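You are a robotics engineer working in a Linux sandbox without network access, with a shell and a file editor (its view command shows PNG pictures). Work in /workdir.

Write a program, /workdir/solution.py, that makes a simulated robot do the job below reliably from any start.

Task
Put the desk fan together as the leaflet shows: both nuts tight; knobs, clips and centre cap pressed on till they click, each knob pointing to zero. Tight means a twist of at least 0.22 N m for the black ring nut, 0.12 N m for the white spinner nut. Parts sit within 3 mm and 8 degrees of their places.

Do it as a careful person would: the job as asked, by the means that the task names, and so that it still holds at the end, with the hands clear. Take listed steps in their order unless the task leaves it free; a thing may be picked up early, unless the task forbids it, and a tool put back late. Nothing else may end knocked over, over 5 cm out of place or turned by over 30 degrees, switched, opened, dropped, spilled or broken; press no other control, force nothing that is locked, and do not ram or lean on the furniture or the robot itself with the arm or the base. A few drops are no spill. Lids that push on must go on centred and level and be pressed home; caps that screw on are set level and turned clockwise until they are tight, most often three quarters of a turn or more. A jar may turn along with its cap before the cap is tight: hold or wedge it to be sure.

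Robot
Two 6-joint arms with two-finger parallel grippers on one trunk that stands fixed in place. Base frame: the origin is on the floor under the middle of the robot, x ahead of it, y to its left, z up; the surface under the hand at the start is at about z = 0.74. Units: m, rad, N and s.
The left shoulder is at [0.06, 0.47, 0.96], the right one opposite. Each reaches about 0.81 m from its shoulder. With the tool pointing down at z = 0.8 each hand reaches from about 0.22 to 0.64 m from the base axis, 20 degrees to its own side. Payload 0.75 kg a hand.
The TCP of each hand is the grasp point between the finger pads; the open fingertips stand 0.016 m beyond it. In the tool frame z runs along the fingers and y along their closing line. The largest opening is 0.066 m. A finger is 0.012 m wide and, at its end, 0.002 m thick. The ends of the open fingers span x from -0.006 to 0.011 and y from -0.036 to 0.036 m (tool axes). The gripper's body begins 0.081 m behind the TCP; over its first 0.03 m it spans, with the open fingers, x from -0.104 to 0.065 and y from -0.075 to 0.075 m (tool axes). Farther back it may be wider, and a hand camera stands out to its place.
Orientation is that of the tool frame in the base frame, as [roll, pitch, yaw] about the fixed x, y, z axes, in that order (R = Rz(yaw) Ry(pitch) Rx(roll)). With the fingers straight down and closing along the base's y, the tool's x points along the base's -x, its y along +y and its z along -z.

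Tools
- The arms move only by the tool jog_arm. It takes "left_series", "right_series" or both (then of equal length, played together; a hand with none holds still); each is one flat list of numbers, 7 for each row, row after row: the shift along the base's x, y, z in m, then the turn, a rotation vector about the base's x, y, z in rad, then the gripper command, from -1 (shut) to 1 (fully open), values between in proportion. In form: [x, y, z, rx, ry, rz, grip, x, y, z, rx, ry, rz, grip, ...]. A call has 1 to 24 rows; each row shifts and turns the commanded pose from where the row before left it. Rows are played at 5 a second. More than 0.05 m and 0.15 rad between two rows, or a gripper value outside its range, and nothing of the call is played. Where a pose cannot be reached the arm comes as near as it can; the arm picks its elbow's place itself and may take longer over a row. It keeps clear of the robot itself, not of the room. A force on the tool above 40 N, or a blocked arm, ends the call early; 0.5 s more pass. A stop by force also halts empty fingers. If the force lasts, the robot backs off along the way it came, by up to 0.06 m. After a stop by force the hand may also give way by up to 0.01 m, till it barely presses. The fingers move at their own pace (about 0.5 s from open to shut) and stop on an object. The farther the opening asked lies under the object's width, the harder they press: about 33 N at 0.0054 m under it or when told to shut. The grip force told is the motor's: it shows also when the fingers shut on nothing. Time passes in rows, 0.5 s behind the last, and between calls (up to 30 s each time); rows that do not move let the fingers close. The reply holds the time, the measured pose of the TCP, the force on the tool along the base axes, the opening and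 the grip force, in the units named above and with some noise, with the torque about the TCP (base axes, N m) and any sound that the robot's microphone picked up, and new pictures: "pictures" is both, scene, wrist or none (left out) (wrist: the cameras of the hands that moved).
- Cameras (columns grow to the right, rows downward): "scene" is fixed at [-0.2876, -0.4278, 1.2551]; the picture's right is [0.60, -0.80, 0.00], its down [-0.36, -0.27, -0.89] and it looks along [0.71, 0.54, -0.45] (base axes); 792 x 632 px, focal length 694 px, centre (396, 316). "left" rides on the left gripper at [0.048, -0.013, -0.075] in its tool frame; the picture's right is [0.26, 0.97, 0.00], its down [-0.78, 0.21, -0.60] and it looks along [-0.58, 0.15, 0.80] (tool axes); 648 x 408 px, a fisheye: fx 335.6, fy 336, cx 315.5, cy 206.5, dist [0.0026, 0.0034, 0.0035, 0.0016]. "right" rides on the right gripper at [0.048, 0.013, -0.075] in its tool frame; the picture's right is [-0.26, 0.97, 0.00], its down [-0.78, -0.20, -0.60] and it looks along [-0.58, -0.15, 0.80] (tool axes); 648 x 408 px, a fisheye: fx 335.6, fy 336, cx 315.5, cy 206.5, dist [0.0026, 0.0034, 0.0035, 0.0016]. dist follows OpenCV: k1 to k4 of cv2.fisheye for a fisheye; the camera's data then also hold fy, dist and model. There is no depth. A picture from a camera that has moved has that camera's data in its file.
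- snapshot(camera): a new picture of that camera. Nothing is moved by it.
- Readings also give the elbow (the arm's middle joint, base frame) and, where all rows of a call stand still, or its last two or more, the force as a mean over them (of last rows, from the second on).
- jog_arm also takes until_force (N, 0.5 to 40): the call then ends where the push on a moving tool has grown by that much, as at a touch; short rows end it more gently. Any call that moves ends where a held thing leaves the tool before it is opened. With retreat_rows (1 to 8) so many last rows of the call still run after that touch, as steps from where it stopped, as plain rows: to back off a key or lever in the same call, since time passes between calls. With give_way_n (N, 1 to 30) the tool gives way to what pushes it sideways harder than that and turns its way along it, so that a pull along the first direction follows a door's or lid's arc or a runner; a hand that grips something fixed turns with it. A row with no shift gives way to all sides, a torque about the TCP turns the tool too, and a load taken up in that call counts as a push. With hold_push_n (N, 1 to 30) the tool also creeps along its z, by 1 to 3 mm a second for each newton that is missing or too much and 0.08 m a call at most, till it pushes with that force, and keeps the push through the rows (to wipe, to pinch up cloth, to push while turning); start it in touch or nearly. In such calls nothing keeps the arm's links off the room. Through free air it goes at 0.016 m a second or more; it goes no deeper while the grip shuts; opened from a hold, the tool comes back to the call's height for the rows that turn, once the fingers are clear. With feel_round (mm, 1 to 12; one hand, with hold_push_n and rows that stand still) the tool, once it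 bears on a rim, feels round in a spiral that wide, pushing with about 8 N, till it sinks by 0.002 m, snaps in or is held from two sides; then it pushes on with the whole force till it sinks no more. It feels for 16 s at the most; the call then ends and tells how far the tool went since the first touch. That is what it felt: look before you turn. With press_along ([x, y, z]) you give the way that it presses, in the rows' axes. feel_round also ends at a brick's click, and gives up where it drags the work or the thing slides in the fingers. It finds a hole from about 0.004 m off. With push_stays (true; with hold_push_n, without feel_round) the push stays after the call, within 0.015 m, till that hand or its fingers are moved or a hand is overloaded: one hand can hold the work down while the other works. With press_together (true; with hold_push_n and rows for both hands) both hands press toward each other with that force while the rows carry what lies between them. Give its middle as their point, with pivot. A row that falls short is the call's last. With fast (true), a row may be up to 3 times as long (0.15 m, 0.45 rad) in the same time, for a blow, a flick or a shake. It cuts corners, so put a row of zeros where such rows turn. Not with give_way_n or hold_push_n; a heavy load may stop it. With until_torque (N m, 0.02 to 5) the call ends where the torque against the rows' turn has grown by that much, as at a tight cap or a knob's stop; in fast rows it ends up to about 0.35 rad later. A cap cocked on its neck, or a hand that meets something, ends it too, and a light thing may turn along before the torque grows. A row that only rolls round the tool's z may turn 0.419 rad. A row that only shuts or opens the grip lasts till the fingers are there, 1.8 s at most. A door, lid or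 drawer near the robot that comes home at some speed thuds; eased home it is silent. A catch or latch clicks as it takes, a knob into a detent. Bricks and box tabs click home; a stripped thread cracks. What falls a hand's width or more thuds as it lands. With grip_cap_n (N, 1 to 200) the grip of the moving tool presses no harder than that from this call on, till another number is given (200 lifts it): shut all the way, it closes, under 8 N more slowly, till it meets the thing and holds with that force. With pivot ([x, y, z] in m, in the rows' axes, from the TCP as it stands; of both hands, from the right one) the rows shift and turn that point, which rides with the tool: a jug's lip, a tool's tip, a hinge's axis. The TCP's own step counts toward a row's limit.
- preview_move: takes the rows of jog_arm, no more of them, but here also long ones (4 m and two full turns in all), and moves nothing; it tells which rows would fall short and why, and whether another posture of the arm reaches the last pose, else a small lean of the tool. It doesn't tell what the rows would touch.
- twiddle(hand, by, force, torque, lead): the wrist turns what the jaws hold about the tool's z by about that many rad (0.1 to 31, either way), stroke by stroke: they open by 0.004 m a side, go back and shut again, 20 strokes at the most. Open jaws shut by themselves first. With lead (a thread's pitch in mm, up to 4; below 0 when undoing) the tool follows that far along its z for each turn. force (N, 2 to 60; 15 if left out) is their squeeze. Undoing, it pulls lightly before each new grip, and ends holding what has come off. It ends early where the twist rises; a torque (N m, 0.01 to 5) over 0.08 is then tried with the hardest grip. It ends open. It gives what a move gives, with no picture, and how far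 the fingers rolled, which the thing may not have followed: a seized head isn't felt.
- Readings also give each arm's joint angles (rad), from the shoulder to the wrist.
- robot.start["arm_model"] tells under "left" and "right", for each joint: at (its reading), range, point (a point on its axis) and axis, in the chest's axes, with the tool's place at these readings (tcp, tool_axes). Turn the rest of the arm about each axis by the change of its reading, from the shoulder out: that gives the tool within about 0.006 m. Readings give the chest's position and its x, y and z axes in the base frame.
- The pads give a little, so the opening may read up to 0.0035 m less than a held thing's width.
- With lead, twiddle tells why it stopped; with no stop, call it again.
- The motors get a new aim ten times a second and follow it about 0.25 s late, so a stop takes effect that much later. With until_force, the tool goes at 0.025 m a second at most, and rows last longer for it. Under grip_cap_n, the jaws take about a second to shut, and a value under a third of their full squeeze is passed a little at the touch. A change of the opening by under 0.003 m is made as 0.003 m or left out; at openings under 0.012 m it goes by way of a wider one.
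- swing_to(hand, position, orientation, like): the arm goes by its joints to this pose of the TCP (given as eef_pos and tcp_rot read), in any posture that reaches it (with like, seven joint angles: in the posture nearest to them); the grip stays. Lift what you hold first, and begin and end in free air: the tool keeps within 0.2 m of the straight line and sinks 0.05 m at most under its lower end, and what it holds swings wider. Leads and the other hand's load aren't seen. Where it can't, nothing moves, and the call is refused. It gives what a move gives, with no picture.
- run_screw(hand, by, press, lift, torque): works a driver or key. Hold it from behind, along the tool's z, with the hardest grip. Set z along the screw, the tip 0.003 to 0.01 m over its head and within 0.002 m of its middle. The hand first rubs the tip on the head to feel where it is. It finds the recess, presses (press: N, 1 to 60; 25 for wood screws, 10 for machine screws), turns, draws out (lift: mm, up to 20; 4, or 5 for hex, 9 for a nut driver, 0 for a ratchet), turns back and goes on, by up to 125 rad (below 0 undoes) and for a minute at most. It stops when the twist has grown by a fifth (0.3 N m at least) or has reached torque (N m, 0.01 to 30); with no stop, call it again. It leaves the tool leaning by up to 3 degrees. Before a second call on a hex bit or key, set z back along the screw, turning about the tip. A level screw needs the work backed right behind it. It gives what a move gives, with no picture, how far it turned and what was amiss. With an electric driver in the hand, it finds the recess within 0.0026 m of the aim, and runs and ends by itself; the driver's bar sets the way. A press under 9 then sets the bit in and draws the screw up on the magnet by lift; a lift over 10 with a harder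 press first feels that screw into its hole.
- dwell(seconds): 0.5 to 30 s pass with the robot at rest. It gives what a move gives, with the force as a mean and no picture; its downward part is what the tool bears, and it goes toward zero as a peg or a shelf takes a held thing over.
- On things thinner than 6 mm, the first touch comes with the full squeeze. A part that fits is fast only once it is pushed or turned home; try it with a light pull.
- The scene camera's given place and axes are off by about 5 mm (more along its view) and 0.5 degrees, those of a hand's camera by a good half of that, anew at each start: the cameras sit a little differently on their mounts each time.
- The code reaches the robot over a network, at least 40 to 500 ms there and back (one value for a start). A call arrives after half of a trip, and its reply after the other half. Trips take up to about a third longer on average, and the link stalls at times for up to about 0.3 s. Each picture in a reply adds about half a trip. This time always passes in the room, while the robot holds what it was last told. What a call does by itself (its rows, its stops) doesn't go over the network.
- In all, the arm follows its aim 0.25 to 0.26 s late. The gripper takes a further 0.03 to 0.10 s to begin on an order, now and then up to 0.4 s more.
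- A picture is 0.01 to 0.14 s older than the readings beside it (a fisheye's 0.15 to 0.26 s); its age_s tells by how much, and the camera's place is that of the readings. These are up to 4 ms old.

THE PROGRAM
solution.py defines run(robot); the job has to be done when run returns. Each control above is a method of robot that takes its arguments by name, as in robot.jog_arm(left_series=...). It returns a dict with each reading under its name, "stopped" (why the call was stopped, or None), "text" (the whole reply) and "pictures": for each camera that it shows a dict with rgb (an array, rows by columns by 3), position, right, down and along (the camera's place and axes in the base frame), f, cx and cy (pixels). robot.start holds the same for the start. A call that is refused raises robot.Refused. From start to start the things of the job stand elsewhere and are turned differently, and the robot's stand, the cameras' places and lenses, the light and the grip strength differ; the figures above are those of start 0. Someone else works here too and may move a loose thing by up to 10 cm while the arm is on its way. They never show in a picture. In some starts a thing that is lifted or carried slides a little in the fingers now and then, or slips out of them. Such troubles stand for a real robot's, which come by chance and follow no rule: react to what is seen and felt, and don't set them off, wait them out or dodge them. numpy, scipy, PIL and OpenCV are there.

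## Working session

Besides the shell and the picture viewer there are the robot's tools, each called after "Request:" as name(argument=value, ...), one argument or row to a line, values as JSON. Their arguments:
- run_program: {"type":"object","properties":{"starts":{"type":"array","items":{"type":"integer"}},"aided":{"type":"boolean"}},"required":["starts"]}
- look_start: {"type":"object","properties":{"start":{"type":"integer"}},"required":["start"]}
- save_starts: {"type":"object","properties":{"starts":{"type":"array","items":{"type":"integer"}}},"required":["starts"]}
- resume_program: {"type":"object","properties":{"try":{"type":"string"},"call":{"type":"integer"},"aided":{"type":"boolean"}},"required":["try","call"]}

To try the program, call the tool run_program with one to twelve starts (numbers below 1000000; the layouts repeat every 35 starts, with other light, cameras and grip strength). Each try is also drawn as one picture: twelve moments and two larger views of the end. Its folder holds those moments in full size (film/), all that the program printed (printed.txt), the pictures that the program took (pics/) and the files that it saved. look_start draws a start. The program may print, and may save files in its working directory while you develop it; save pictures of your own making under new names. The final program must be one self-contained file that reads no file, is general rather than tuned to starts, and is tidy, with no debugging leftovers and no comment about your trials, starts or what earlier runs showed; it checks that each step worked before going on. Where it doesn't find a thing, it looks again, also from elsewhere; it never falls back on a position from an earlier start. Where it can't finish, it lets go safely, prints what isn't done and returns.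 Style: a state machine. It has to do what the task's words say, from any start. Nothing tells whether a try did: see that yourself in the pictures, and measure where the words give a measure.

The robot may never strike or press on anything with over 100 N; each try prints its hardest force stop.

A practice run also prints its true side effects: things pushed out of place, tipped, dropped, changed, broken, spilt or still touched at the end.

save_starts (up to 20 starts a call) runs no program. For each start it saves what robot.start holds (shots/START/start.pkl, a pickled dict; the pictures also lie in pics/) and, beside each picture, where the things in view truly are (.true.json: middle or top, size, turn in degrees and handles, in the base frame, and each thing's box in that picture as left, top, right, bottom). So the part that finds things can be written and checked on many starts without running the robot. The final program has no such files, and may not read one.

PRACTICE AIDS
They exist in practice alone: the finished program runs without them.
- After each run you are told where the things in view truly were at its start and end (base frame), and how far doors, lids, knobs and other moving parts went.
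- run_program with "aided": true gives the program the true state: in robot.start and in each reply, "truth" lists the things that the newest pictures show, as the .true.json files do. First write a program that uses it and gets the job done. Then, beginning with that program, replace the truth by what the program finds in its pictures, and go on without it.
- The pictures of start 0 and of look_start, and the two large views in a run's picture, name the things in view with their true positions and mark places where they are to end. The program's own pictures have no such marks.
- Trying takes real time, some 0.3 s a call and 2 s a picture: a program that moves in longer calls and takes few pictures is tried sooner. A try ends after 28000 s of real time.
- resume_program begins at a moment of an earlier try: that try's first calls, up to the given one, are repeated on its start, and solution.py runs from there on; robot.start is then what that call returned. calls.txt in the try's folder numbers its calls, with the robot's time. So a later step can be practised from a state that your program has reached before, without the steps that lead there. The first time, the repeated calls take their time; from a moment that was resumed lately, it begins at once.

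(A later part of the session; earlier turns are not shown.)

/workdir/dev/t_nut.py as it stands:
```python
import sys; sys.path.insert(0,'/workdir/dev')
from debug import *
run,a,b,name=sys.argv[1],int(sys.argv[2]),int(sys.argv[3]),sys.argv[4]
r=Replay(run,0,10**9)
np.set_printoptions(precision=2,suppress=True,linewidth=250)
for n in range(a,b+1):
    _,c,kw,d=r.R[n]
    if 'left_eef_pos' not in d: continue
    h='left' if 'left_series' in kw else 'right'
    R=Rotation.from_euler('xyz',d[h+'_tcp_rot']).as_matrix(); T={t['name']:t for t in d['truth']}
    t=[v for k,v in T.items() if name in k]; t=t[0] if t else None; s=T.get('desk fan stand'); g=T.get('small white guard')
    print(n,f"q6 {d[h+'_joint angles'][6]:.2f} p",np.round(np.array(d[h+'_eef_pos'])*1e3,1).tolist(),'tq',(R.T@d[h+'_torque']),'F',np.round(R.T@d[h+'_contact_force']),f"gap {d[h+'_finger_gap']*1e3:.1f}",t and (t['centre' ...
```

View /workdir/view/c.jpg

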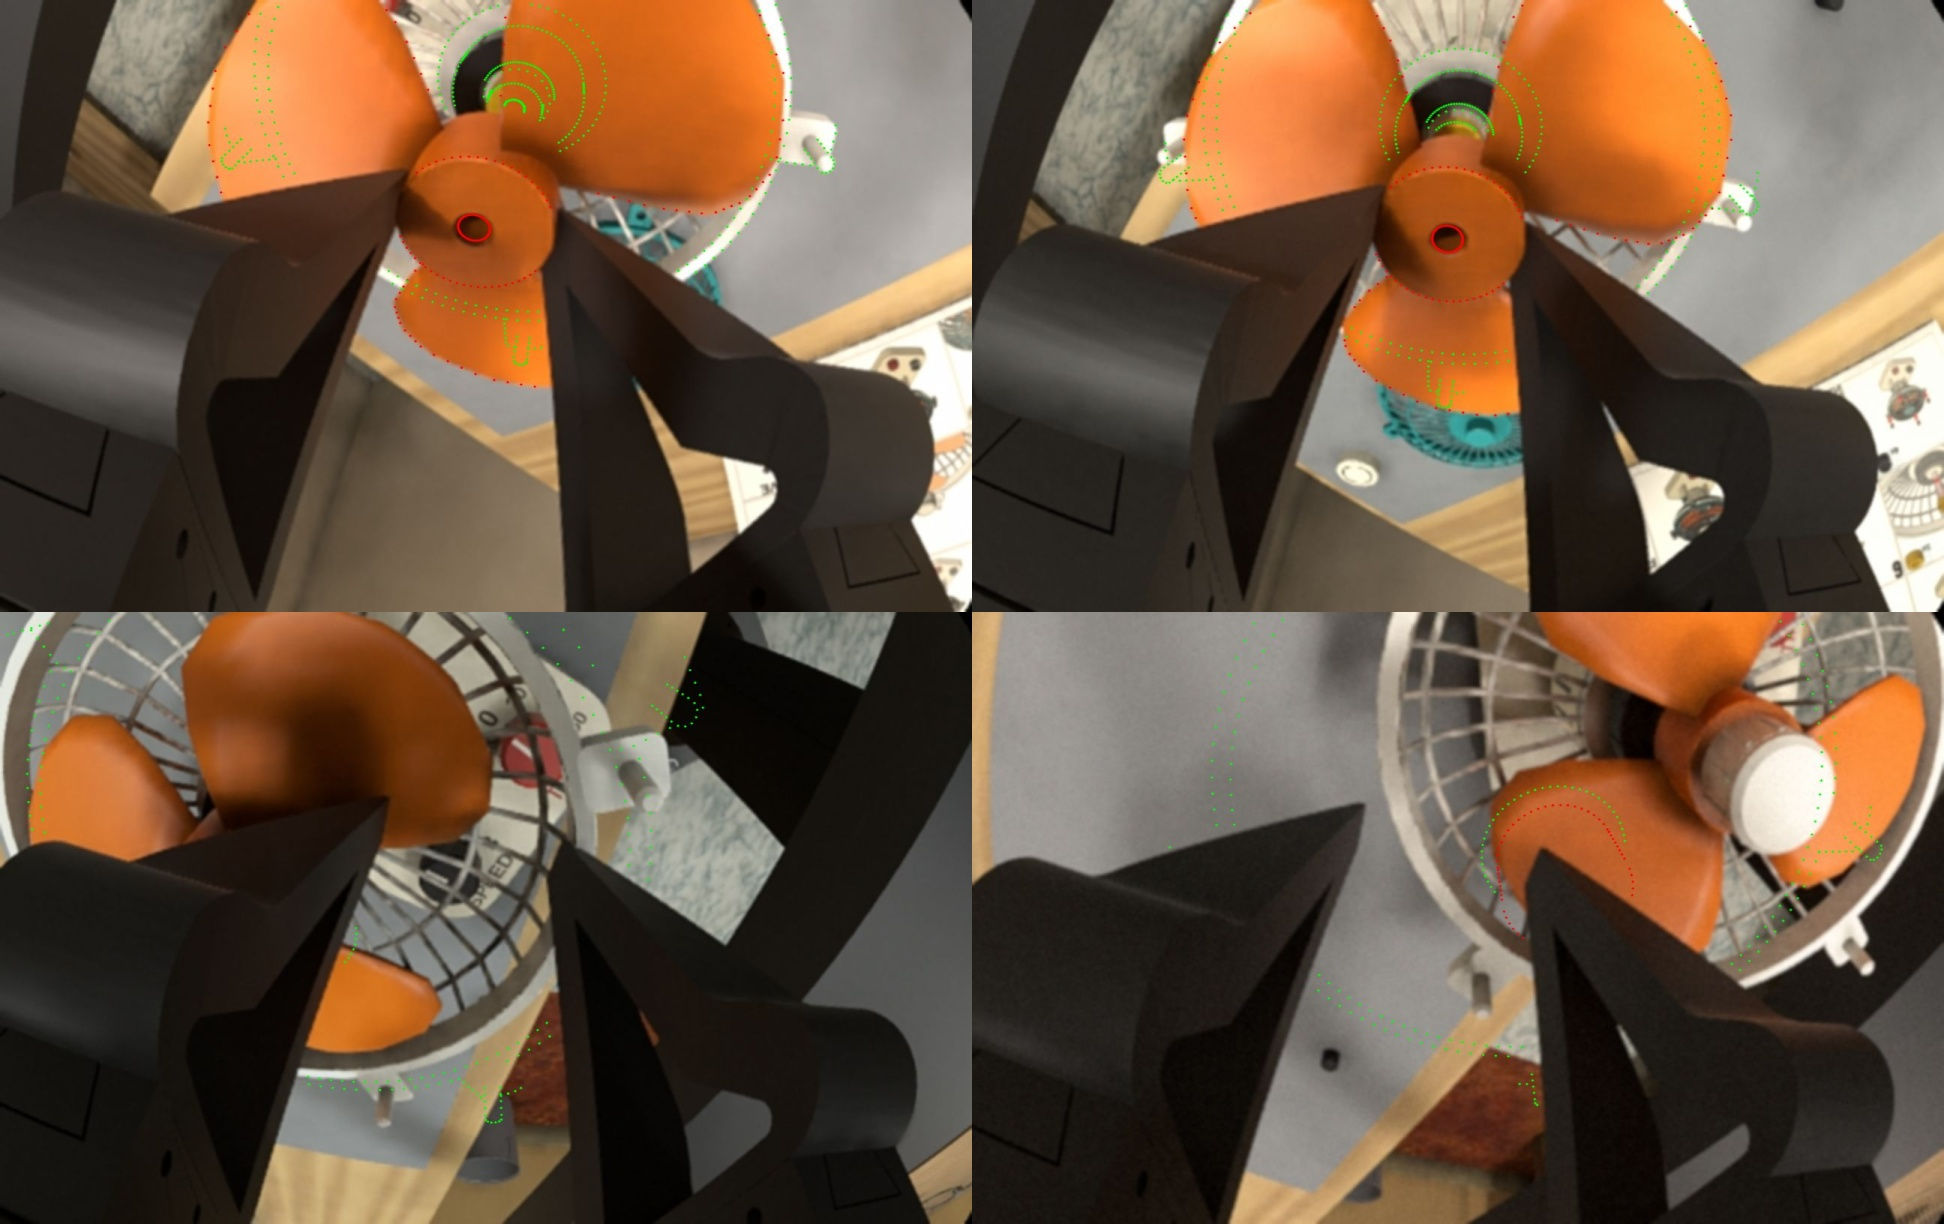

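```bash
cd /workdir && python dev/t_nut.py runs/039_start100 489 513 spinner | cut -c1-170;  python dev/t_nut.py runs/039_start102 626 641 spinner | cut -c1-170; python dev/t_nut.py runs/039_start103 585 590 spinner | cut -c1-170
```

```text
489 q6 2.59 p [365.7, 17.9, 903.8] tq [-0.12 -0.2  -0.  ] F [-1. -0. -7.] gap 23.4 ([0.365, 0.018, 0.89], -138.0, 0) -93.0 (-94.0, 0) 
490 q6 -0.81 p [366.6, 20.7, 902.0] tq [-0.18 -0.09  0.08] F [ 2. -2.  1.] gap 23.4 ([0.365, 0.018, 0.89], 73.0, 0) -93.0 (-94.0, 0) STOP
491 q6 -0.80 p [366.5, 20.7, 901.9] tq [0.18 0.07 0.1 ] F [-2.  2. -2.] gap 22.4 ([0.365, 0.018, 0.89], 73.0, 0) -93.0 (-94.0, 0) 
492 q6 -0.80 p [366.7, 20.7, 901.9] tq [-0.1  -0.26  0.06] F [  8.  -7. -12.] gap 22.4 ([0.365, 0.018, 0.89], 73.0, 0) -93.0 (-94.0, 0) 
493 q6 -0.82 p [366.8, 20.8, 901.7] tq [ 0.12  0.18 -0.07] F [  2.  -1. -16.] gap 22.4 ([0.365, 0.018, 0.89], 72.0, 0) -93.0 (-94.0, 0) 
494 q6 -0.84 p [367.3, 20.9, 901.2] tq [-0.08  0.04 -0.11] F [  7.  -6. -13.] gap 22.4 ([0.365, 0.018, 0.89], 72.0, 0) -93.0 (-94.0, 0) 
495 q6 -0.87 p [367.5, 21.0, 901.0] tq [-0.18 -0.11 -0.13] F [  7.  -9. -11.] gap 22.0 ([0.365, 0.018, 0.89], 72.0, 0) -93.0 (-94.0, 0) 
496 q6 -0.89 p [367.6, 21.1, 900.8] tq [-0.19 -0.09 -0.13] F [  8.  -8. -11.] gap 22.0 ([0.365, 0.018, 0.89], 72.0, 0) -93.0 (-94.0, 0) 
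497 q6 -0.90 p [367.8, 21.3, 900.5] tq [-0.11 -0.05 -0.12] F [  6.  -8. -11.] gap 22.0 ([0.365, 0.018, 0.89], 72.0, 0) -93.0 (-94.0, 0) 
498 q6 -0.93 p [368.0, 21.4, 900.0] tq [ 0.01  0.07 -0.07] F [  6.  -7. -12.] gap 22.0 ([0.365, 0.017, 0.89], 72.0, 0) -93.0 (-94.0, 0) 
499 q6 -0.95 p [368.0, 20.9, 900.2] tq [-0.05  0.03 -0.16] F [  1.  -2. -12.] gap 22.0 ([0.365, 0.017, 0.89], 71.0, 0) -93.0 (-94.0, 0) 
500 q6 -0.97 p [368.1, 20.8, 900.1] tq [-0.25 -0.09 -0.17] F [  7.  -9. -10.] gap 22.0 ([0.365, 0.017, 0.89], 71.0, 0) -93.0 (-94.0, 0) 
501 q6 -0.97 p [368.1, 20.8, 900.1] tq [-0.11  0.03 -0.17] F [  5.  -6. -11.] gap 22.0 ([0.365, 0.017, 0.89], 71.0, 0) -93.0 (-94.0, 0) 
502 q6 -0.98 p [368.2, 20.7, 900.1] tq [-0.19 -0.03 -0.18] F [  6.  -7. -10.] gap 22.0 ([0.365, 0.017, 0.89], 70.0, 0) -93.0 (-94.0, 0) 
503 q6 -0.99 p [368.2, 20.6, 900.1] tq [-0.1  -0.02 -0.14] F [  6.  -8. -11.] gap 22.0 ([0.365, 0.017, 0.89], 70.0, 0) -93.0 (-94.0, 0) 
504 q6 -1.02 p [368.3, 20.6, 900.1] tq [ 0.1   0.12 -0.19] F [  1.  -1. -12.] gap 22.0 ([0.365, 0.017, 0.89], 69.0, 0) -93.0 (-94.0, 0) 
505 q6 -1.03 p [368.4, 20.5, 900.0] tq [-0.23 -0.12 -0.19] F [  7. -10. -10.] gap 22.0 ([0.365, 0.017, 0.89], 69.0, 0) -93.0 (-94.0, 0) 
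506 q6 -1.04 p [368.4, 20.5, 900.0] tq [-0.07 -0.01 -0.18] F [  3.  -3. -10.] gap 22.0 ([0.365, 0.017, 0.89], 68.0, 0) -93.0 (-94.0, 0) 
507 q6 -1.04 p [368.5, 20.5, 900.0] tq [ 0.06  0.16 -0.19] F [  1.  -2. -11.] gap 22.0 ([0.365, 0.017, 0.89], 68.0, 0) -93.0 (-94.0, 0) 
508 q6 -1.06 p [368.4, 20.8, 899.5] tq [ 0.16  0.17 -0.19] F [ -2.   5. -15.] gap 22.0 ([0.365, 0.017, 0.89], 68.0, 0) -93.0 (-94.0, 0) 
509 q6 -1.07 p [368.4, 20.8, 899.5] tq [ 0.16  0.12 -0.2 ] F [ -2.   5. -15.] gap 21.7 ([0.365, 0.017, 0.89], 68.0, 0) -93.0 (-94.0, 0) 
510 q6 -1.08 p [368.5, 20.8, 899.4] tq [ 0.19  0.11 -0.2 ] F [ -2.   6. -14.] gap 21.7 ([0.365, 0.017, 0.89], 68.0, 0) -93.0 (-94.0, 0) 
511 q6 -1.08 p [368.5, 20.8, 899.4] tq [-0.19 -0.21 -0.22] F [  3.  -6. -11.] gap 21.7 ([0.365, 0.017, 0.89], 68.0, 0) -93.0 (-95.0, 0) 
512 q6 -1.08 p [368.5, 20.8, 899.4] tq [ 0.19 -0.01  0.11] F [-0.  3. -2.] gap 21.7 ([0.365, 0.017, 0.89], 68.0, 0) -93.0 (-95.0, 0) 
513 q6 -1.06 p [368.7, 19.9, 899.6] tq [0.21 0.05 0.03] F [-2.  3. -1.] gap 33.9 ([0.365, 0.017, 0.89], 68.0, 0) -93.0 (-95.0, 0) 
626 q6 2.54 p [368.2, 21.3, 908.7] tq [-0.29 -0.24 -0.01] F [ 3. -2. -8.] gap 22.6 ([0.369, 0.02, 0.897], -102.0, 0) -93.0 (-90.0, 0) 
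628 q6 2.54 p [368.2, 21.3, 908.6] tq [-0.    0.14 -0.  ] F [-7.  5. -5.] gap 22.9 ([0.369, 0.02, 0.897], -102.0, 0) -93.0 (-90.0, 0) 
629 q6 2.54 p [368.1, 21.3, 908.6] tq [0.02 0.17 0.02] F [-10.   6.  -3.] gap 22.9 ([0.369, 0.02, 0.897], -102.0, 0) -93.0 (-90.0, 0) 
630 q6 -2.50 p [366.9, 20.4, 907.0] tq [-0.03  0.15 -0.05] F [-4. -2. -6.] gap 22.9 ([0.37, 0.02, 0.896], -33.0, 0) -92.0 (-90.0, 0) 
631 q6 -2.50 p [366.4, 22.6, 908.4] tq [-0.12  0.21 -0.02] F [-6. -5. 12.] gap 22.9 ([0.369, 0.023, 0.897], -33.0, 1) -91.0 (-89.0, 1) 
632 q6 -2.50 p [368.2, 22.8, 907.5] tq [ 0.07 -0.18  0.03] F [12.  7. -3.] gap 22.9 ([0.371, 0.023, 0.896], -33.0, 0) -91.0 (-89.0, 0) 
633 q6 -2.50 p [368.1, 22.8, 907.5] tq [0.01 0.04 0.  ] F [ 0. -1. -0.] gap 36.0 ([0.371, 0.023, 0.896], -33.0, 0) -91.0 (-89.0, 0) 
634 q6 -2.50 p [368.3, 22.8, 904.8] tq [ 0.14 -0.03  0.02] F [10.  6. -1.] gap 36.0 ([0.371, 0.023, 0.896], -33.0, 0) -91.0 (-89.0, 0) 
635 q6 2.60 p [367.0, 21.5, 908.0] tq [0.09 0.17 0.02] F [ 1. -1.  1.] gap 36.0 ([0.371, 0.023, 0.896], -33.0, 0) -91.0 (-89.0, 0) 
636 q6 2.60 p [366.5, 19.0, 910.7] tq [0.03 0.17 0.01] F [-11.   7.   1.] gap 36.0 ([0.371, 0.023, 0.896], -33.0, 0) -91.0 (-89.0, 0) 
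637 q6 2.61 p [368.3, 19.7, 910.5] tq [ 0.06  0.15 -0.01] F [-12.   6.   1.] gap 36.0 ([0.371, 0.023, 0.896], -33.0, 0) -91.0 (-89.0, 0) 
638 q6 2.61 p [369.9, 19.1, 909.9] tq [-0.12 -0.18 -0.03] F [ 6. -5. -6.] gap 23.2 ([0.371, 0.023, 0.896], -33.0, 0) -91.0 (-89.0, 0) 
639 q6 2.61 p [369.9, 19.1, 909.9] tq [-0.13 -0.14  0.03] F [-2.  1. -5.] gap 23.2 ([0.371, 0.023, 0.896], -33.0, 0) -91.0 (-89.0, 0) 
640 q6 -2.49 p [381.5, 23.4, 910.0] tq [-0.12  0.26 -0.09] F [-1. -5. -1.] gap 20.8 ([0.375, 0.026, 0.901], 73.0, 4) -104.0 (-101.0, 4) 
641 q6 -2.49 p [381.7, 23.6, 910.0] tq [-0.01  0.04 -0.  ] F [-1. -1.  0.] gap 35.7 ([0.384, 0.025, 0.895], 73.0, 0) -103.0 (-101.0, 0) 
585 q6 2.60 p [408.4, 57.8, 903.9] tq [-0.07 -0.19  0.02] F [ 8. -4. -2.] gap 36.7 ([0.408, 0.053, 0.89], -38.0, 0) -103.0 (167.0, 0) 
586 q6 2.60 p [408.7, 58.9, 901.6] tq [0.19 0.12 0.02] F [-4.  2.  0.] gap 23.1 ([0.408, 0.053, 0.89], -37.0, 0) -103.0 (167.0, 0) 
587 q6 2.60 p [409.0, 59.0, 901.4] tq [-0.03 -0.21 -0.03] F [-1.  1. -6.] gap 22.9 ([0.408, 0.053, 0.89], -37.0, 0) -103.0 (167.0, 0) 
588 q6 -2.26 p [420.4, 63.5, 901.7] tq [-0.09  0.01 -0.06] F [-5. -6.  5.] gap 16.3 ([0.404, 0.057, 0.89], -160.0, 0) -102.0 (168.0, 0) STOP
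589 q6 -2.26 p [423.9, 65.6, 902.9] tq [ 0.14 -0.12  0.02] F [ 6.  6. -2.] gap 0.0 ([0.405, 0.059, 0.89], -159.0, 0) -101.0 (170.0, 0) 
590 q6 -2.26 p [425.6, 67.8, 896.1] tq [-0.02 -0.03 -0.02] F [-3. -2. -5.] gap 0.0 ([0.405, 0.059, 0.89], -159.0, 0) -101.0 (170.0, 0) 
```

```bash
cd /workdir && awk '/PLAN propeller/{p=1} p' runs/039_start101/log.txt | sed -e 's/  */ /g' | cut -c1-170 | head -8; awk '/PLAN spinner/{p=1} p' runs/039_start101/log.txt | sed -e 's/  */ /g' | cut -c1-170 | head -20;  grep -E "PLAN stand|loose|shut" runs/039_start104/log.txt | sed -e 's/  */ /g' | cut -c1-170 | awk '/PLAN stand/{p=1} p' | head -34
```

```text
 PLAN propeller left at [346.1 174.2] lean 10 cost 0.2 MOUNT [0. 0.]
[431] == approach t=893 cpu=110
[432] loose sup 0.90/245 d [ 1.3 -0.9 1. -0.3 -0.2 -0.1] at [347.4 173.2 747.4] yaw 31 tilt 0 TRUE [348. 171. 758.] yaw -90.0 tilt 0
[433] loose sup 0.82/209 d [ -0.1 0. 0.3 0.2 0. 120. ] at [347.3 173.3 747.7] yaw 151 tilt 0 TRUE [348. 171. 758.] yaw -90.0 tilt 0
[433] == take t=900 cpu=110
[436] !! stopped in row 1 (left hand): the force on the tool passed its limit at 40 N (the readings are from after the stop); the commanded
Setback in step 'take': stopped in row 1 (left hand): the force on the tool passed its limit at 40 N (the readings are from after the stop); the commanded pose is now the
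[436] == recover t=905 cpu=110
 PLAN spinner nut right at [270.7 71.2] lean 48 cost 1.9 FERRY [ 304. -176.]
[469] == approach t=973 cpu=126
[471] loose sup 0.81/68 d [-1. 0.3 1.1 0. 0. -0. ] at [269.7 71.5 749.1] yaw 0 tilt 0 TRUE [273. 75. 755.] yaw 7.0 tilt 0
[472] loose sup 0.79/68 d [ 0.4 0.9 0.1 -0.1 -0.4 -0. ] at [270.1 72.4 749.2] yaw -0 tilt 0 TRUE [273. 75. 755.] yaw 7.0 tilt 0
[472] == take t=983 cpu=127
[488] shut [12.1 -2.2 66.4] F=[ -1.1 -12. 7. ] gap=0.0 
Setback in step 'take': the fingers have missed the spinner nut
[488] == recover t=1010 cpu=127
[491] == choose t=1015 cpu=127
 PLAN spinner nut right at [270. 72.4] lean 48 cost 1.7 FERRY [ 304. -176.]
[491] == approach t=1015 cpu=140
[492] loose sup 0.78/68 d [-0.8 -0.6 0.9 0.2 0.5 0. ] at [269.3 71.9 750.1] yaw 0 tilt 0 TRUE [273. 75. 755.] yaw 7.0 tilt 0
[493] loose sup 0.79/68 d [ 0.2 1.1 -0.3 0. -0.6 0. ] at [269.5 73. 749.8] yaw 0 tilt 1 TRUE [273. 75. 755.] yaw 7.0 tilt 0
[493] == take t=1033 cpu=141
[509] shut [16.2 21.5 80.1] F=[ -0.8 -10.3 6.3] gap=0.0 
Setback in step 'take': the fingers have missed the spinner nut
[509] == recover t=1062 cpu=141
[512] == choose t=1066 cpu=141
 PLAN spinner nut right at [269.4 73. ] lean 48 cost 1.6 FERRY [ 304. -176.]
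[512] == approach t=1066 cpu=154
 PLAN stand left at [498.8 152.3] lean 10 cost 0.1 SHOVE [367. -15.] -81
[95] loose sup 0.76/430 d [ 0.3 -0.1 -0.1 0. -0.3 0.3] at [499. 152.2 747.9] yaw -81 tilt 0 TRUE [469. 156. 820.] yaw -80.0 tilt 0
[96] loose sup 0.66/286 d [ 0.5 -0.8 -0.4 -0.2 0.1 -0.1] at [499.6 151.4 747.5] yaw -81 tilt 0 TRUE [469. 156. 820.] yaw -80.0 tilt 0
[103] shut [16.3 0.8 87.1] F=[-6.5 4.6 1.7] gap=52.9 
[116] loose sup 0.63/314 d [-0.2 -1.2 -0.4 0.1 -0.2 -2.6] at [382.7 -0.4 747.6] yaw -82 tilt 0 TRUE [354. 3. 820.] yaw -81.0 tilt 0
 PLAN stand left at [382.7 -0.4] lean 10 cost 0.1 SHOVE [367. -15.] -82
[117] loose sup 0.70/412 d [-0.7 0.7 -0.2 -0.1 -0.2 0.1] at [381.9 0.3 747.8] yaw -82 tilt 0 TRUE [354. 3. 820.] yaw -81.0 tilt 0
[118] loose sup 0.62/293 d [ 0.2 -0.6 0.2 0.1 0.1 -0.1] at [382.1 -0.3 748. ] yaw -82 tilt 0 TRUE [354. 3. 820.] yaw -81.0 tilt 0
[127] shut [15.6 0. 87.3] F=[ 0.4 -0.7 6.4] gap=53.6 
[131] loose sup 0.66/281 d [ 0.3 -1.2 -0.7 -0.2 -0.1 -0.1] at [382.2 -1. 747.3] yaw -82 tilt 0 TRUE [354. 3. 820.] yaw -81.0 tilt 0
 PLAN stand left at [382.2 -1. ] lean 10 cost 0.1 SHOVE [367. -15.] -82
[132] loose sup 0.71/417 d [-0.5 1.3 -0.4 -0.1 -0.2 0.1] at [381.7 0.3 747.6] yaw -82 tilt 0 TRUE [354. 3. 820.] yaw -81.0 tilt 0
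[133] loose sup 0.64/284 d [ 0.2 -0.6 0.1 0. 0.1 0.1] at [381.9 -0.3 747.7] yaw -82 tilt 0 TRUE [354. 3. 820.] yaw -81.0 tilt 0
[144] shut [16.8 1.3 87.2] F=[-8.7 11.3 0.4] gap=53.6 
[148] loose sup 0.65/275 d [-0.1 -0.9 -0.7 -0.1 -0.1 -0.3] at [381.5 -0.6 747.3] yaw -82 tilt 0 TRUE [354. 3. 820.] yaw -81.0 tilt 0
 PLAN stand left at [381.5 -0.6] lean 10 cost 0.1 SHOVE [367. -15.] -82
[149] loose sup 0.70/414 d [ 0.1 0.7 -0.1 -0.1 -0.3 0.1] at [381.6 0.1 747.9] yaw -81 tilt 0 TRUE [354. 3. 820.] yaw -81.0 tilt 0
[150] loose sup 0.65/279 d [ 0.2 -0.5 -0.5 0. 0.2 -0. ] at [381.8 -0.4 747.4] yaw -82 tilt 0 TRUE [354. 3. 820.] yaw -81.0 tilt 0
[162] shut [16.1 -0.8 88.5] F=[ 5.6 -7.3 -0.3] gap=53.6 
[166] loose sup 0.67/268 d [ 0.5 -1.5 -0.6 -0.1 -0.1 -0.6] at [382.8 -2.4 747.4] yaw -83 tilt 0 TRUE [355. 2. 820.] yaw -82.0 tilt 0
 PLAN stand left at [382.8 -2.4] lean 10 cost 0.1 SHOVE [367. -15.] -83
[167] loose sup 0.72/414 d [-0.1 0.6 -0.2 -0.1 -0.2 0. ] at [382.7 -1.8 747.8] yaw -83 tilt 0 TRUE [355. 2. 820.] yaw -82.0 tilt 0
[168] loose sup 0.63/287 d [ 0.1 -0.2 0.2 0.1 0.2 -0.2] at [382.8 -2. 748. ] yaw -83 tilt 0 TRUE [355. 2. 820.] yaw -82.0 tilt 0
[174] shut [16.3 0.3 87.4] F=[-4.3 6.7 2.9] gap=53.6 
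[178] loose sup 0.65/312 d [-0.3 -0.9 -0.3 -0.1 -0.1 0.5] at [381.3 -1.2 747.7] yaw -82 tilt 0 TRUE [353. 3. 820.] yaw -81.0 tilt 0
 PLAN stand left at [381.3 -1.2] lean 10 cost 0.1 SHOVE [367. -15.] -82
[179] loose sup 0.69/416 d [-0.2 1. -0.1 -0. -0.2 0.2] at [381.1 -0.2 747.9] yaw -82 tilt 0 TRUE [353. 3. 820.] yaw -81.0 tilt 0
[180] loose sup 0.65/291 d [ 0.2 -0.3 -0.2 0.1 0.1 0. ] at [381.3 -0.6 747.7] yaw -81 tilt 0 TRUE [353. 3. 820.] yaw -81.0 tilt 0
[192] shut [16.9 0.6 87.5] F=[ 3. -3.8 -3. ] gap=53.6 
[196] loose sup 0.66/273 d [ 0.1 -1.2 -0.2 -0.1 -0.1 -0.4] at [381.7 -2.4 747.8] yaw -82 tilt 0 TRUE [354. 2. 820.] yaw -82.0 tilt 0
 PLAN stand left at [381.7 -2.4] lean 10 cost 0.1 SHOVE [367. -15.] -82
[197] loose sup 0.70/412 d [ 0.3 0.8 0.1 -0.1 -0.4 0.1] at [382.1 -1.6 748.1] yaw -82 tilt 0 TRUE [354. 2. 820.] yaw -82.0 tilt 0
[198] loose sup 0.66/265 d [-0.1 -0.8 -0.5 0. 0.3 -0.2] at [382. -2.4 747.6] yaw -82 tilt 0 TRUE [354. 2. 820.] yaw -82.0 tilt 0
[208] shut [16.4 0.6 87.3] F=[ 0. -0.4 4.6] gap=53.6 
```

```bash
cd /workdir; wc -l src/*; cat src/j_job.py
```

```text
      0 src/__pycache__
    101 src/a_geometry.py
    190 src/b_shapes.py
    178 src/c_view.py
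     58 src/d_fingers.py
    138 src/e_parts.py
    289 src/f_arm.py
    287 src/g_finding.py
    491 src/h_room.py
      7 src/header.txt
    194 src/i_skills.py
    352 src/j_job.py
   2285 total
from i_skills import *  # BUILD-DROP

# ----------------------------------------------------------------------------------------------
# The job as a state machine.  Each state does one step, checks it, and returns the next state.
# ----------------------------------------------------------------------------------------------

CLICKING = (*KNOBS, CLIP, CAP)
LIGHT_GRIP = {RING_NUT: 8, SPINNER_NUT: 6}
TIGHT = {RING_NUT: 0.33, SPINNER_NUT: 0.21}  # N m as read, which takes in the wrist's own friction
AIMS = np.array([(0, 0, 0)] * 3 + [(1.1, 0, 0), (-1.1, 0, 0), (0, 0, 0), (0, 0.9, 0), (0, -0.9, 0), (0, 0, 0)]) * MM
MOST_SETBACKS, MOST_PLANS, MOST_STROKES = 8, 24, 24


class Job(Worker):
    def __init__(self, robot):
        super().__init__(robot)
        self.surveys = self.clicks = 0
        self.offered = self.fast = False
        self.lost = True
        self.advance()

    def run(self, state):
        while state:
            self.enter(state)  # DEBUG
            try:
                state = state()
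            except Setback as setback:
                print(f"Setback in step '{state.__name__}': {setback}")
                self.setbacks += 1
                self.lost |= isinstance(setback, Lost) or self.setbacks % 3 == 0
                state = None if state == self.give_up else self.recover if self.setbacks <= MOST_SETBACKS else self.give_up
        missing = ORDER[len(self.fan.parts):] if self.room else ORDER
        print("Not done: " + ", ".join(kind.name for kind in missing) if missing else "The fan is put together.")

    def advance(self):
        """Start the counts of attempts afresh, since the job has got on."""
        self.setbacks = self.plans = 0
        self.rejected = []

    def begin(self):
        """Take both arms out of each other's way."""
        self.use(self.arms[1])
        return self.survey

    def survey(self):
        """Look the table over, and find the fan and the parts that are still loose."""
        last_seen = self.plan.thing.middle if self.plan and self.setbacks > 1 else None
        views = self.sweep((0, 25, -25)[self.setbacks % 3])
        if self.room and self.fan.has(WHITE_GUARD):
            closer = self.circle(apply(self.fan.pose, 60 * MM * UP), 0.27, 4)
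            self.fan.pose = levelled(self.fan.pose)
            self.find_fan(closer[-1], reach=15 * MM)
            views, things = views + closer, []
        else:
            self.calibrate(views)
            things = self.room.things
        if last_seen is not None:
            views += self.circle(np.r_[last_seen[:2], BOARD_Z], 0.22, 3)
        wanted = [kind for kind in ORDER[len(self.fan.parts):] if all(thing.kind is not kind for thing in things)]
        doubted = [thing for thing in self.rejected if thing.kind.small
                   and sum(thing.covers(other.middle) for other in self.rejected) > 1]
        found = find_things(views, wanted, self.room.board, things + self.fan.pieces + doubted)
        self.room = Room(self.arms, self.room.board, self.fan, things + found)
        self.surveyed()  # DEBUG
        if len(found) < len(wanted) and self.setbacks < 2:
            raise Lost("not all parts are in sight")
        self.lost = False
        return self.choose

    def choose(self):
        """Decide what to move next, with which arm and where to."""
        if len(self.fan.parts) == len(ORDER):
            return self.finish
        self.plans += 1
        if self.plans > MOST_PLANS:
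            return self.give_up
        self.fan.pose, self.offered, self.fast = levelled(self.fan.pose), False, False
        plan, self.room.near = self.room.next_plan(), None
        if plan is None:
            raise Lost(f"there is no way to get the {self.fan.due.name} to its place")
        self.use(plan.arm)
        self.plan, self.arm.opening = plan, plan.thing.kind.opening
        self.planned()  # DEBUG
        return self.rehearse if plan.mounts and self.kind in GUARDS else self.approach

    def rehearse(self):
        """A guard in the hand hides the fan, so look at the fan first from where the hand will be."""
        seat = SEATS[self.kind]
        self.find_fan(self.look_from(raised(self.plan.end, seat.mouth - seat.end + 5 * MM)), reach=12 * MM)
        return self.approach

    def approach(self):
        """Look at the part from some way off and from just above it."""
        plan, arm, hover = self.plan, self.arm, self.kind.hover
        posture = arm.joints_for(raised(plan.grasp, hover))
        vantages = sorted(self.room.vantages(arm, plan.thing.middle, 0.2), key=lambda tool: norm(arm.joints_for(tool) - posture))
        views = [self.look_from(tool) for tool in vantages[:1]]
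        if not views or self.recognise(views, 20 * MM):
            views.append(self.look_from(raised(plan.grasp, hover)))
            if self.recognise(views, 8 * MM if vantages else 20 * MM):
                return self.take
        self.room.near = plan
        return self.choose

    def take(self):
        """Close the fingers on the part, lift it, and see how it sits in the hand."""
        arm, grasp, kind = self.arm, self.plan.grasp, self.kind
        arm.settle(raised(grasp, (20 if kind is STAND else 12) * MM), height=3 * MM)
        arm.move(grasp, rest=1, pace=0.012)
        arm.settle(grasp, tolerance=1 * MM)
        held = inverse(arm.tool) @ self.plan.thing.pose
        arm.grip(0, rest=3, grip_cap_n=200)
        self.note("shut", held[:3, 3] / MM)  # DEBUG
        if not self.grips:
            raise Setback(f"the fingers have missed the {kind.name}")
        if kind is STAND:
            return self.shove
        self.held = as_held(kind, held)
        self.find_held(self.rise(30 * MM), 2 * MM, 0.03)
        return self.carry

    def shove(self):
        """Slide or turn the stand on the board, taking some of its weight."""
        arm, stand = self.arm, self.plan.thing
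        held = inverse(levelled(stand.pose)) @ arm.tool
        for where in self.plan.goal:
            arm.move(raised(where @ held, 4 * MM), free=False, pace=0.005, rest=1)
            self.fan.pose = stand.pose = levelled(arm.tool @ inverse(held))
        arm.relax()
        self.open(STAND.opening)
        self.recognise([self.rise(STAND.hover)], 20 * MM)
        if self.room.stand_legs():
            return self.choose
        self.advance()
        return self.survey

    def carry(self):
        """Settle where the part can go, the way it sits in the hand."""
        thing, room = self.plan.thing, self.room
        thing.pose = self.arm.tool @ self.held
        if self.plan.mounts:
            plan = (room.mounting(thing, self.arm, self.plan.seat) or room.mounting(thing, self.arm)
                    or room.ferrying(thing, holder=self.arm))
            if plan is None:
                self.plan.seat, self.plan.end = None, self.plan.grasp
            else:
                plan.grasp, self.plan = self.plan.grasp, plan
        return self.offer if self.plan.mounts else self.put_down

    def put_down(self):
        """Set the part on the board, and see how it has come to lie."""
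        arm, thing, end, board = self.arm, self.plan.thing, self.plan.end, self.room.board
        self.travel(raised(end, 30 * MM), rest=1)
        skin = apply(end @ self.held, self.kind.skin)
        clear = min((skin[:, 2] - board.ground(skin)).min(), tip_heights(end, [self.kind.width], board)[0])
        arm.settle(raised(end, 5 * MM - clear), tolerance=2 * MM, height=2 * MM)
        arm.move(raised(arm.tool, -8 * MM), free=False, pace=0.004, rest=1)
        arm.relax()
        thing.pose = arm.tool @ self.held
        self.open(self.kind.release)
        self.recognise([self.rise(self.kind.hover)], 20 * MM)
        return self.choose

    def offer(self):
        """Bring the part over its seat, and down to the mouth of the fit."""
        seat = SEATS[self.kind]
        self.clicks, self.strokes = self.link.clicks, 0
        self.find_both(self.look_from(self.at_height(seat.top + 12 * MM) @ inverse(self.held)), 12 * MM)
        self.offered = True
        if seat.top > seat.mouth:
            self.arm.settle(self.at_height(seat.top + 6 * MM), self.held, 1 * MM, 3 * MM)
        return self.insert

    def insert(self):
        """Line the part up by sight and try it in its fit; if it stays on the mouth, try again."""
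        arm, seat = self.arm, SEATS[self.kind]
        depth, lever = min(5 * MM, seat.mouth - seat.rest), 0.12 if self.kind in GUARDS else 0.02
        for attempt, aside in enumerate(AIMS):
            arm.settle(self.at_height(seat.mouth + 6 * MM), self.held, 1.5 * MM, 2.5 * MM, lever)
            self.find_both(arm.look())
            aim = pose(rot_z(heading(arm.tool[:3, 0])) @ aside) @ self.at_height(seat.mouth + 3 * MM)
            arm.settle(aim, self.held, 0.6 * MM, 1.5 * MM, lever)
            self.note("aimed", difference(arm.tool @ self.held, self.at_height(seat.mouth)) / MM, look=True)  # DEBUG
            short = self.lower(seat.mouth - depth - 1 * MM)
            self.note("probed", round(short / MM, 1), look=True)  # DEBUG
            if short > depth / 2 + 1 * MM and attempt % 3 == 2 and self.kind not in GUARDS:
                arm.feel(self.held)
                self.note("felt", look=True)  # DEBUG
            self.find_both(arm.look())
            miss = self.off_seat(arm.tool @ self.held)
            if norm(miss[:2]) < 3 * MM and miss[2] < seat.mouth - seat.end - depth / 2:
                return self.seat
            self.find_both(arm.view(arm.move(raised(arm.tool, 12 * MM), free=False, pace=0.005, rest=2, look=True)))
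        raise Setback(f"the {self.kind.name} does not go on")

    def seat(self):
        """Let the part down as far as it goes by itself."""
        seat = SEATS[self.kind]
        for _ in range(3):
            if self.height_of(self.arm.tool @ self.held) < seat.rest + 1 * MM:
                break
            self.lower(seat.rest - 1 * MM)
        self.note("seated", round((self.height_of(self.arm.tool @ self.held) - seat.rest) / MM, 1), look=True)  # DEBUG
        return self.press if self.kind in CLICKING else self.catch_thread if self.kind in NUTS else self.let_go

    def push(self, frame, forces):
        """Push down ever harder until there is a click."""
        for force in forces:
            if self.link.clicks == self.clicks:
                self.arm.bear(frame, force)
                self.note("bear", force)  # DEBUG
        self.fast = self.link.clicks > self.clicks

    def press(self):
        """Press the held part on."""
        self.push(self.held, (4, 8, 12, 16, 20))
        return self.let_go

    def tap(self):
        """Press the part on with the shut fingertips, which can push harder than the grip holds."""
        arm = self.arm
        tip = placed(TIP_X + np.clip(-60 * arm.tool[2, 0], -4.8, 4.8), 0, TIP_Z)
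        top = pose(apply(self.plan.thing.pose, UP * self.kind.height), arm.tool[:3, :3])
        arm.grip(0)
        arm.settle(raised(top, 4 * MM), tip, 0.7 * MM, 1.5 * MM)
        arm.move(raised(arm.tool, -6 * MM), free=False, pace=0.004, rest=1)
        self.push(tip, (8, 14, 20, 25, 30))
        arm.relax()
        arm.move(raised(arm.tool, 10 * MM), pace=0.01)
        if not self.fast:
            raise Setback(f"the {self.kind.name} does not click")
        return self.let_go

    def catch_thread(self):
        """Give the nut its first turn.  The spinner nut would fall off if its thread had not caught."""
        arm = self.arm
        arm.grip(0, grip_cap_n=8)
        arm.bear(self.held, 2)
        arm.roll(LAST_TWIST - arm.joints[5], until_torque=0.08)
        self.height = self.height_of(arm.tool @ self.held)
        self.note("first stroke", round(self.height / MM, 1), look=True)  # DEBUG
        if self.kind is SPINNER_NUT:
            arm.move(raised(arm.tool, 4 * MM), free=False, pace=0.004, rest=1)
            self.note("pulled", round((self.height_of(arm.tool @ self.held) - self.height) / MM, 1), look=True)  # DEBUG
            if self.height_of(arm.tool @ self.held) > self.height + 2.7 * MM:
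                raise Setback("the spinner nut has not caught its thread")
            arm.relax()
        return self.regrip

    def regrip(self):
        """Let go of the nut, turn the wrist back, and centre the fingers on the nut again."""
        arm, seat = self.arm, SEATS[self.kind]
        self.strokes += 1
        if self.strokes > MOST_STROKES:
            raise Setback(f"the {self.kind.name} does not get tight")
        self.open(self.kind.release + 2 * MM)
        arm.relax()
        view = arm.view(arm.roll(FIRST_TWIST - arm.joints[5], rest=2, pictures="wrist"))
        fit = self.find_on_fan(view, [self.height], (0.4 * MM, 0.4 * MM, 1 * MM), 0.003)
        self.height = np.clip(self.height_of(fit.pose), seat.end, seat.mouth)
        axis, tool = self.fan.pose[:3, 2], arm.tool[:3, :3]
        centre = self.at_height(self.height + self.kind.tips_z + TIP_Z * MM)[:3, 3]
        arm.settle(pose(centre, turn_between(tool[:, 2], -axis) @ tool), tolerance=0.6 * MM)
        return self.screw

    def screw(self):
        """Turn the nut by one stroke of the wrist, with a light grip that lets it run true."""
        arm = self.arm
        arm.grip(0, grip_cap_n=LIGHT_GRIP[self.kind])
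        if not self.grips:
            raise Setback(f"the fingers have missed the {self.kind.name}")
        arm.bear(np.eye(4), 1.5, rest=0)
        stopped = arm.roll(LAST_TWIST - arm.joints[5], until_torque=0.08)["stopped"]
        self.note("stroke", self.strokes, round(self.height / MM, 1), round(arm.joints[5], 2))  # DEBUG
        return self.tighten if stopped else self.regrip

    def tighten(self):
        """Grip hard, hold the stand down, and turn by small steps until the twist is enough."""
        arm, goal = self.arm, TIGHT[self.kind]
        arm.grip(0, grip_cap_n=200)
        arm.bear(np.eye(4), 6, rest=1)
        for _ in range(25):
            twist = -arm.reading("torque") @ arm.read_pose()[:3, 2]
            self.note("twist", round(twist, 3), round(arm.joints[5], 3))  # DEBUG
            if twist >= goal:
                self.fast = True
                return self.let_go
            if arm.joints[5] > JOINT_RANGE[1, 5]:
                break
            arm.roll(np.clip((goal + 0.05 - twist) / 7, 0.01, 0.05))
        return self.regrip

    def let_go(self):
        self.arm.relax()
        self.open(self.kind.release)
        return self.inspect

    def inspect(self):
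        """See that the part sits in its place."""
        kind, seat, thing = self.kind, SEATS[self.kind], self.plan.thing
        fit = self.find_on_fan(self.rise(30 * MM), [seat.end, seat.rest, seat.mouth], (1 * MM, 1 * MM, 2 * MM), 0.04)
        thing.pose, self.height = fit.pose, self.height_of(fit.pose)
        miss = self.off_seat(fit.pose)
        upright = fit.support > 0.42 and norm(miss[:2]) < 2.5 * MM and norm(miss[3:5]) < 6 * DEG
        down = upright and miss[2] < 2.5 * MM
        if self.fast and kind in CLICKING or down and (self.fast or kind not in CLICKING + NUTS):
            self.room.things.remove(thing)
            self.fan.parts.append(Thing(kind, self.plan.seat))
            self.plan, self.offered = None, False
            self.advance()
            return self.choose
        if upright and self.height < (seat.mouth + seat.rest) / 2 + 1 * MM:
            if kind in CLICKING:
                return self.tap
            if kind in NUTS:
                return self.regrip
        self.offered = False
        raise Setback(f"the {kind.name} is not in its place")

    def recover(self):
        """Get the hand clear; then go on with what it holds, or else look afresh."""
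        arm = self.arm
        arm.relax()
        if self.held is not None and self.grips:
            arm.grip(0, grip_cap_n=200)
            above = SEATS[self.kind].top + 12 * MM - self.height_of(arm.tool @ self.held) if self.offered else 0
            self.find_held(self.rise(max(above, 15 * MM)), 2 * MM, 0.03)
            self.offered = False
            return self.carry
        self.open(min(max(arm.opening, arm.gap + 10 * MM), FULL_GAP))
        if self.offered:
            return self.inspect
        if arm.tool[2, 3] < 0.96:
            self.rise(30 * MM)
        return self.survey if self.lost else self.choose

    def give_up(self):
        """Set down what is held and withdraw."""
        if self.held is not None and self.grips and not self.offered:
            self.plan.end = self.plan.grasp
            self.put_down()
        self.arm.relax()
        self.open(min(max(self.arm.opening, self.arm.gap + 10 * MM), FULL_GAP))
        return self.finish()

    def finish(self):
        self.park()


def run(robot):
    job = Job(robot)
    job.run(job.begin)wc: src/__pycache__: Is a directory
```

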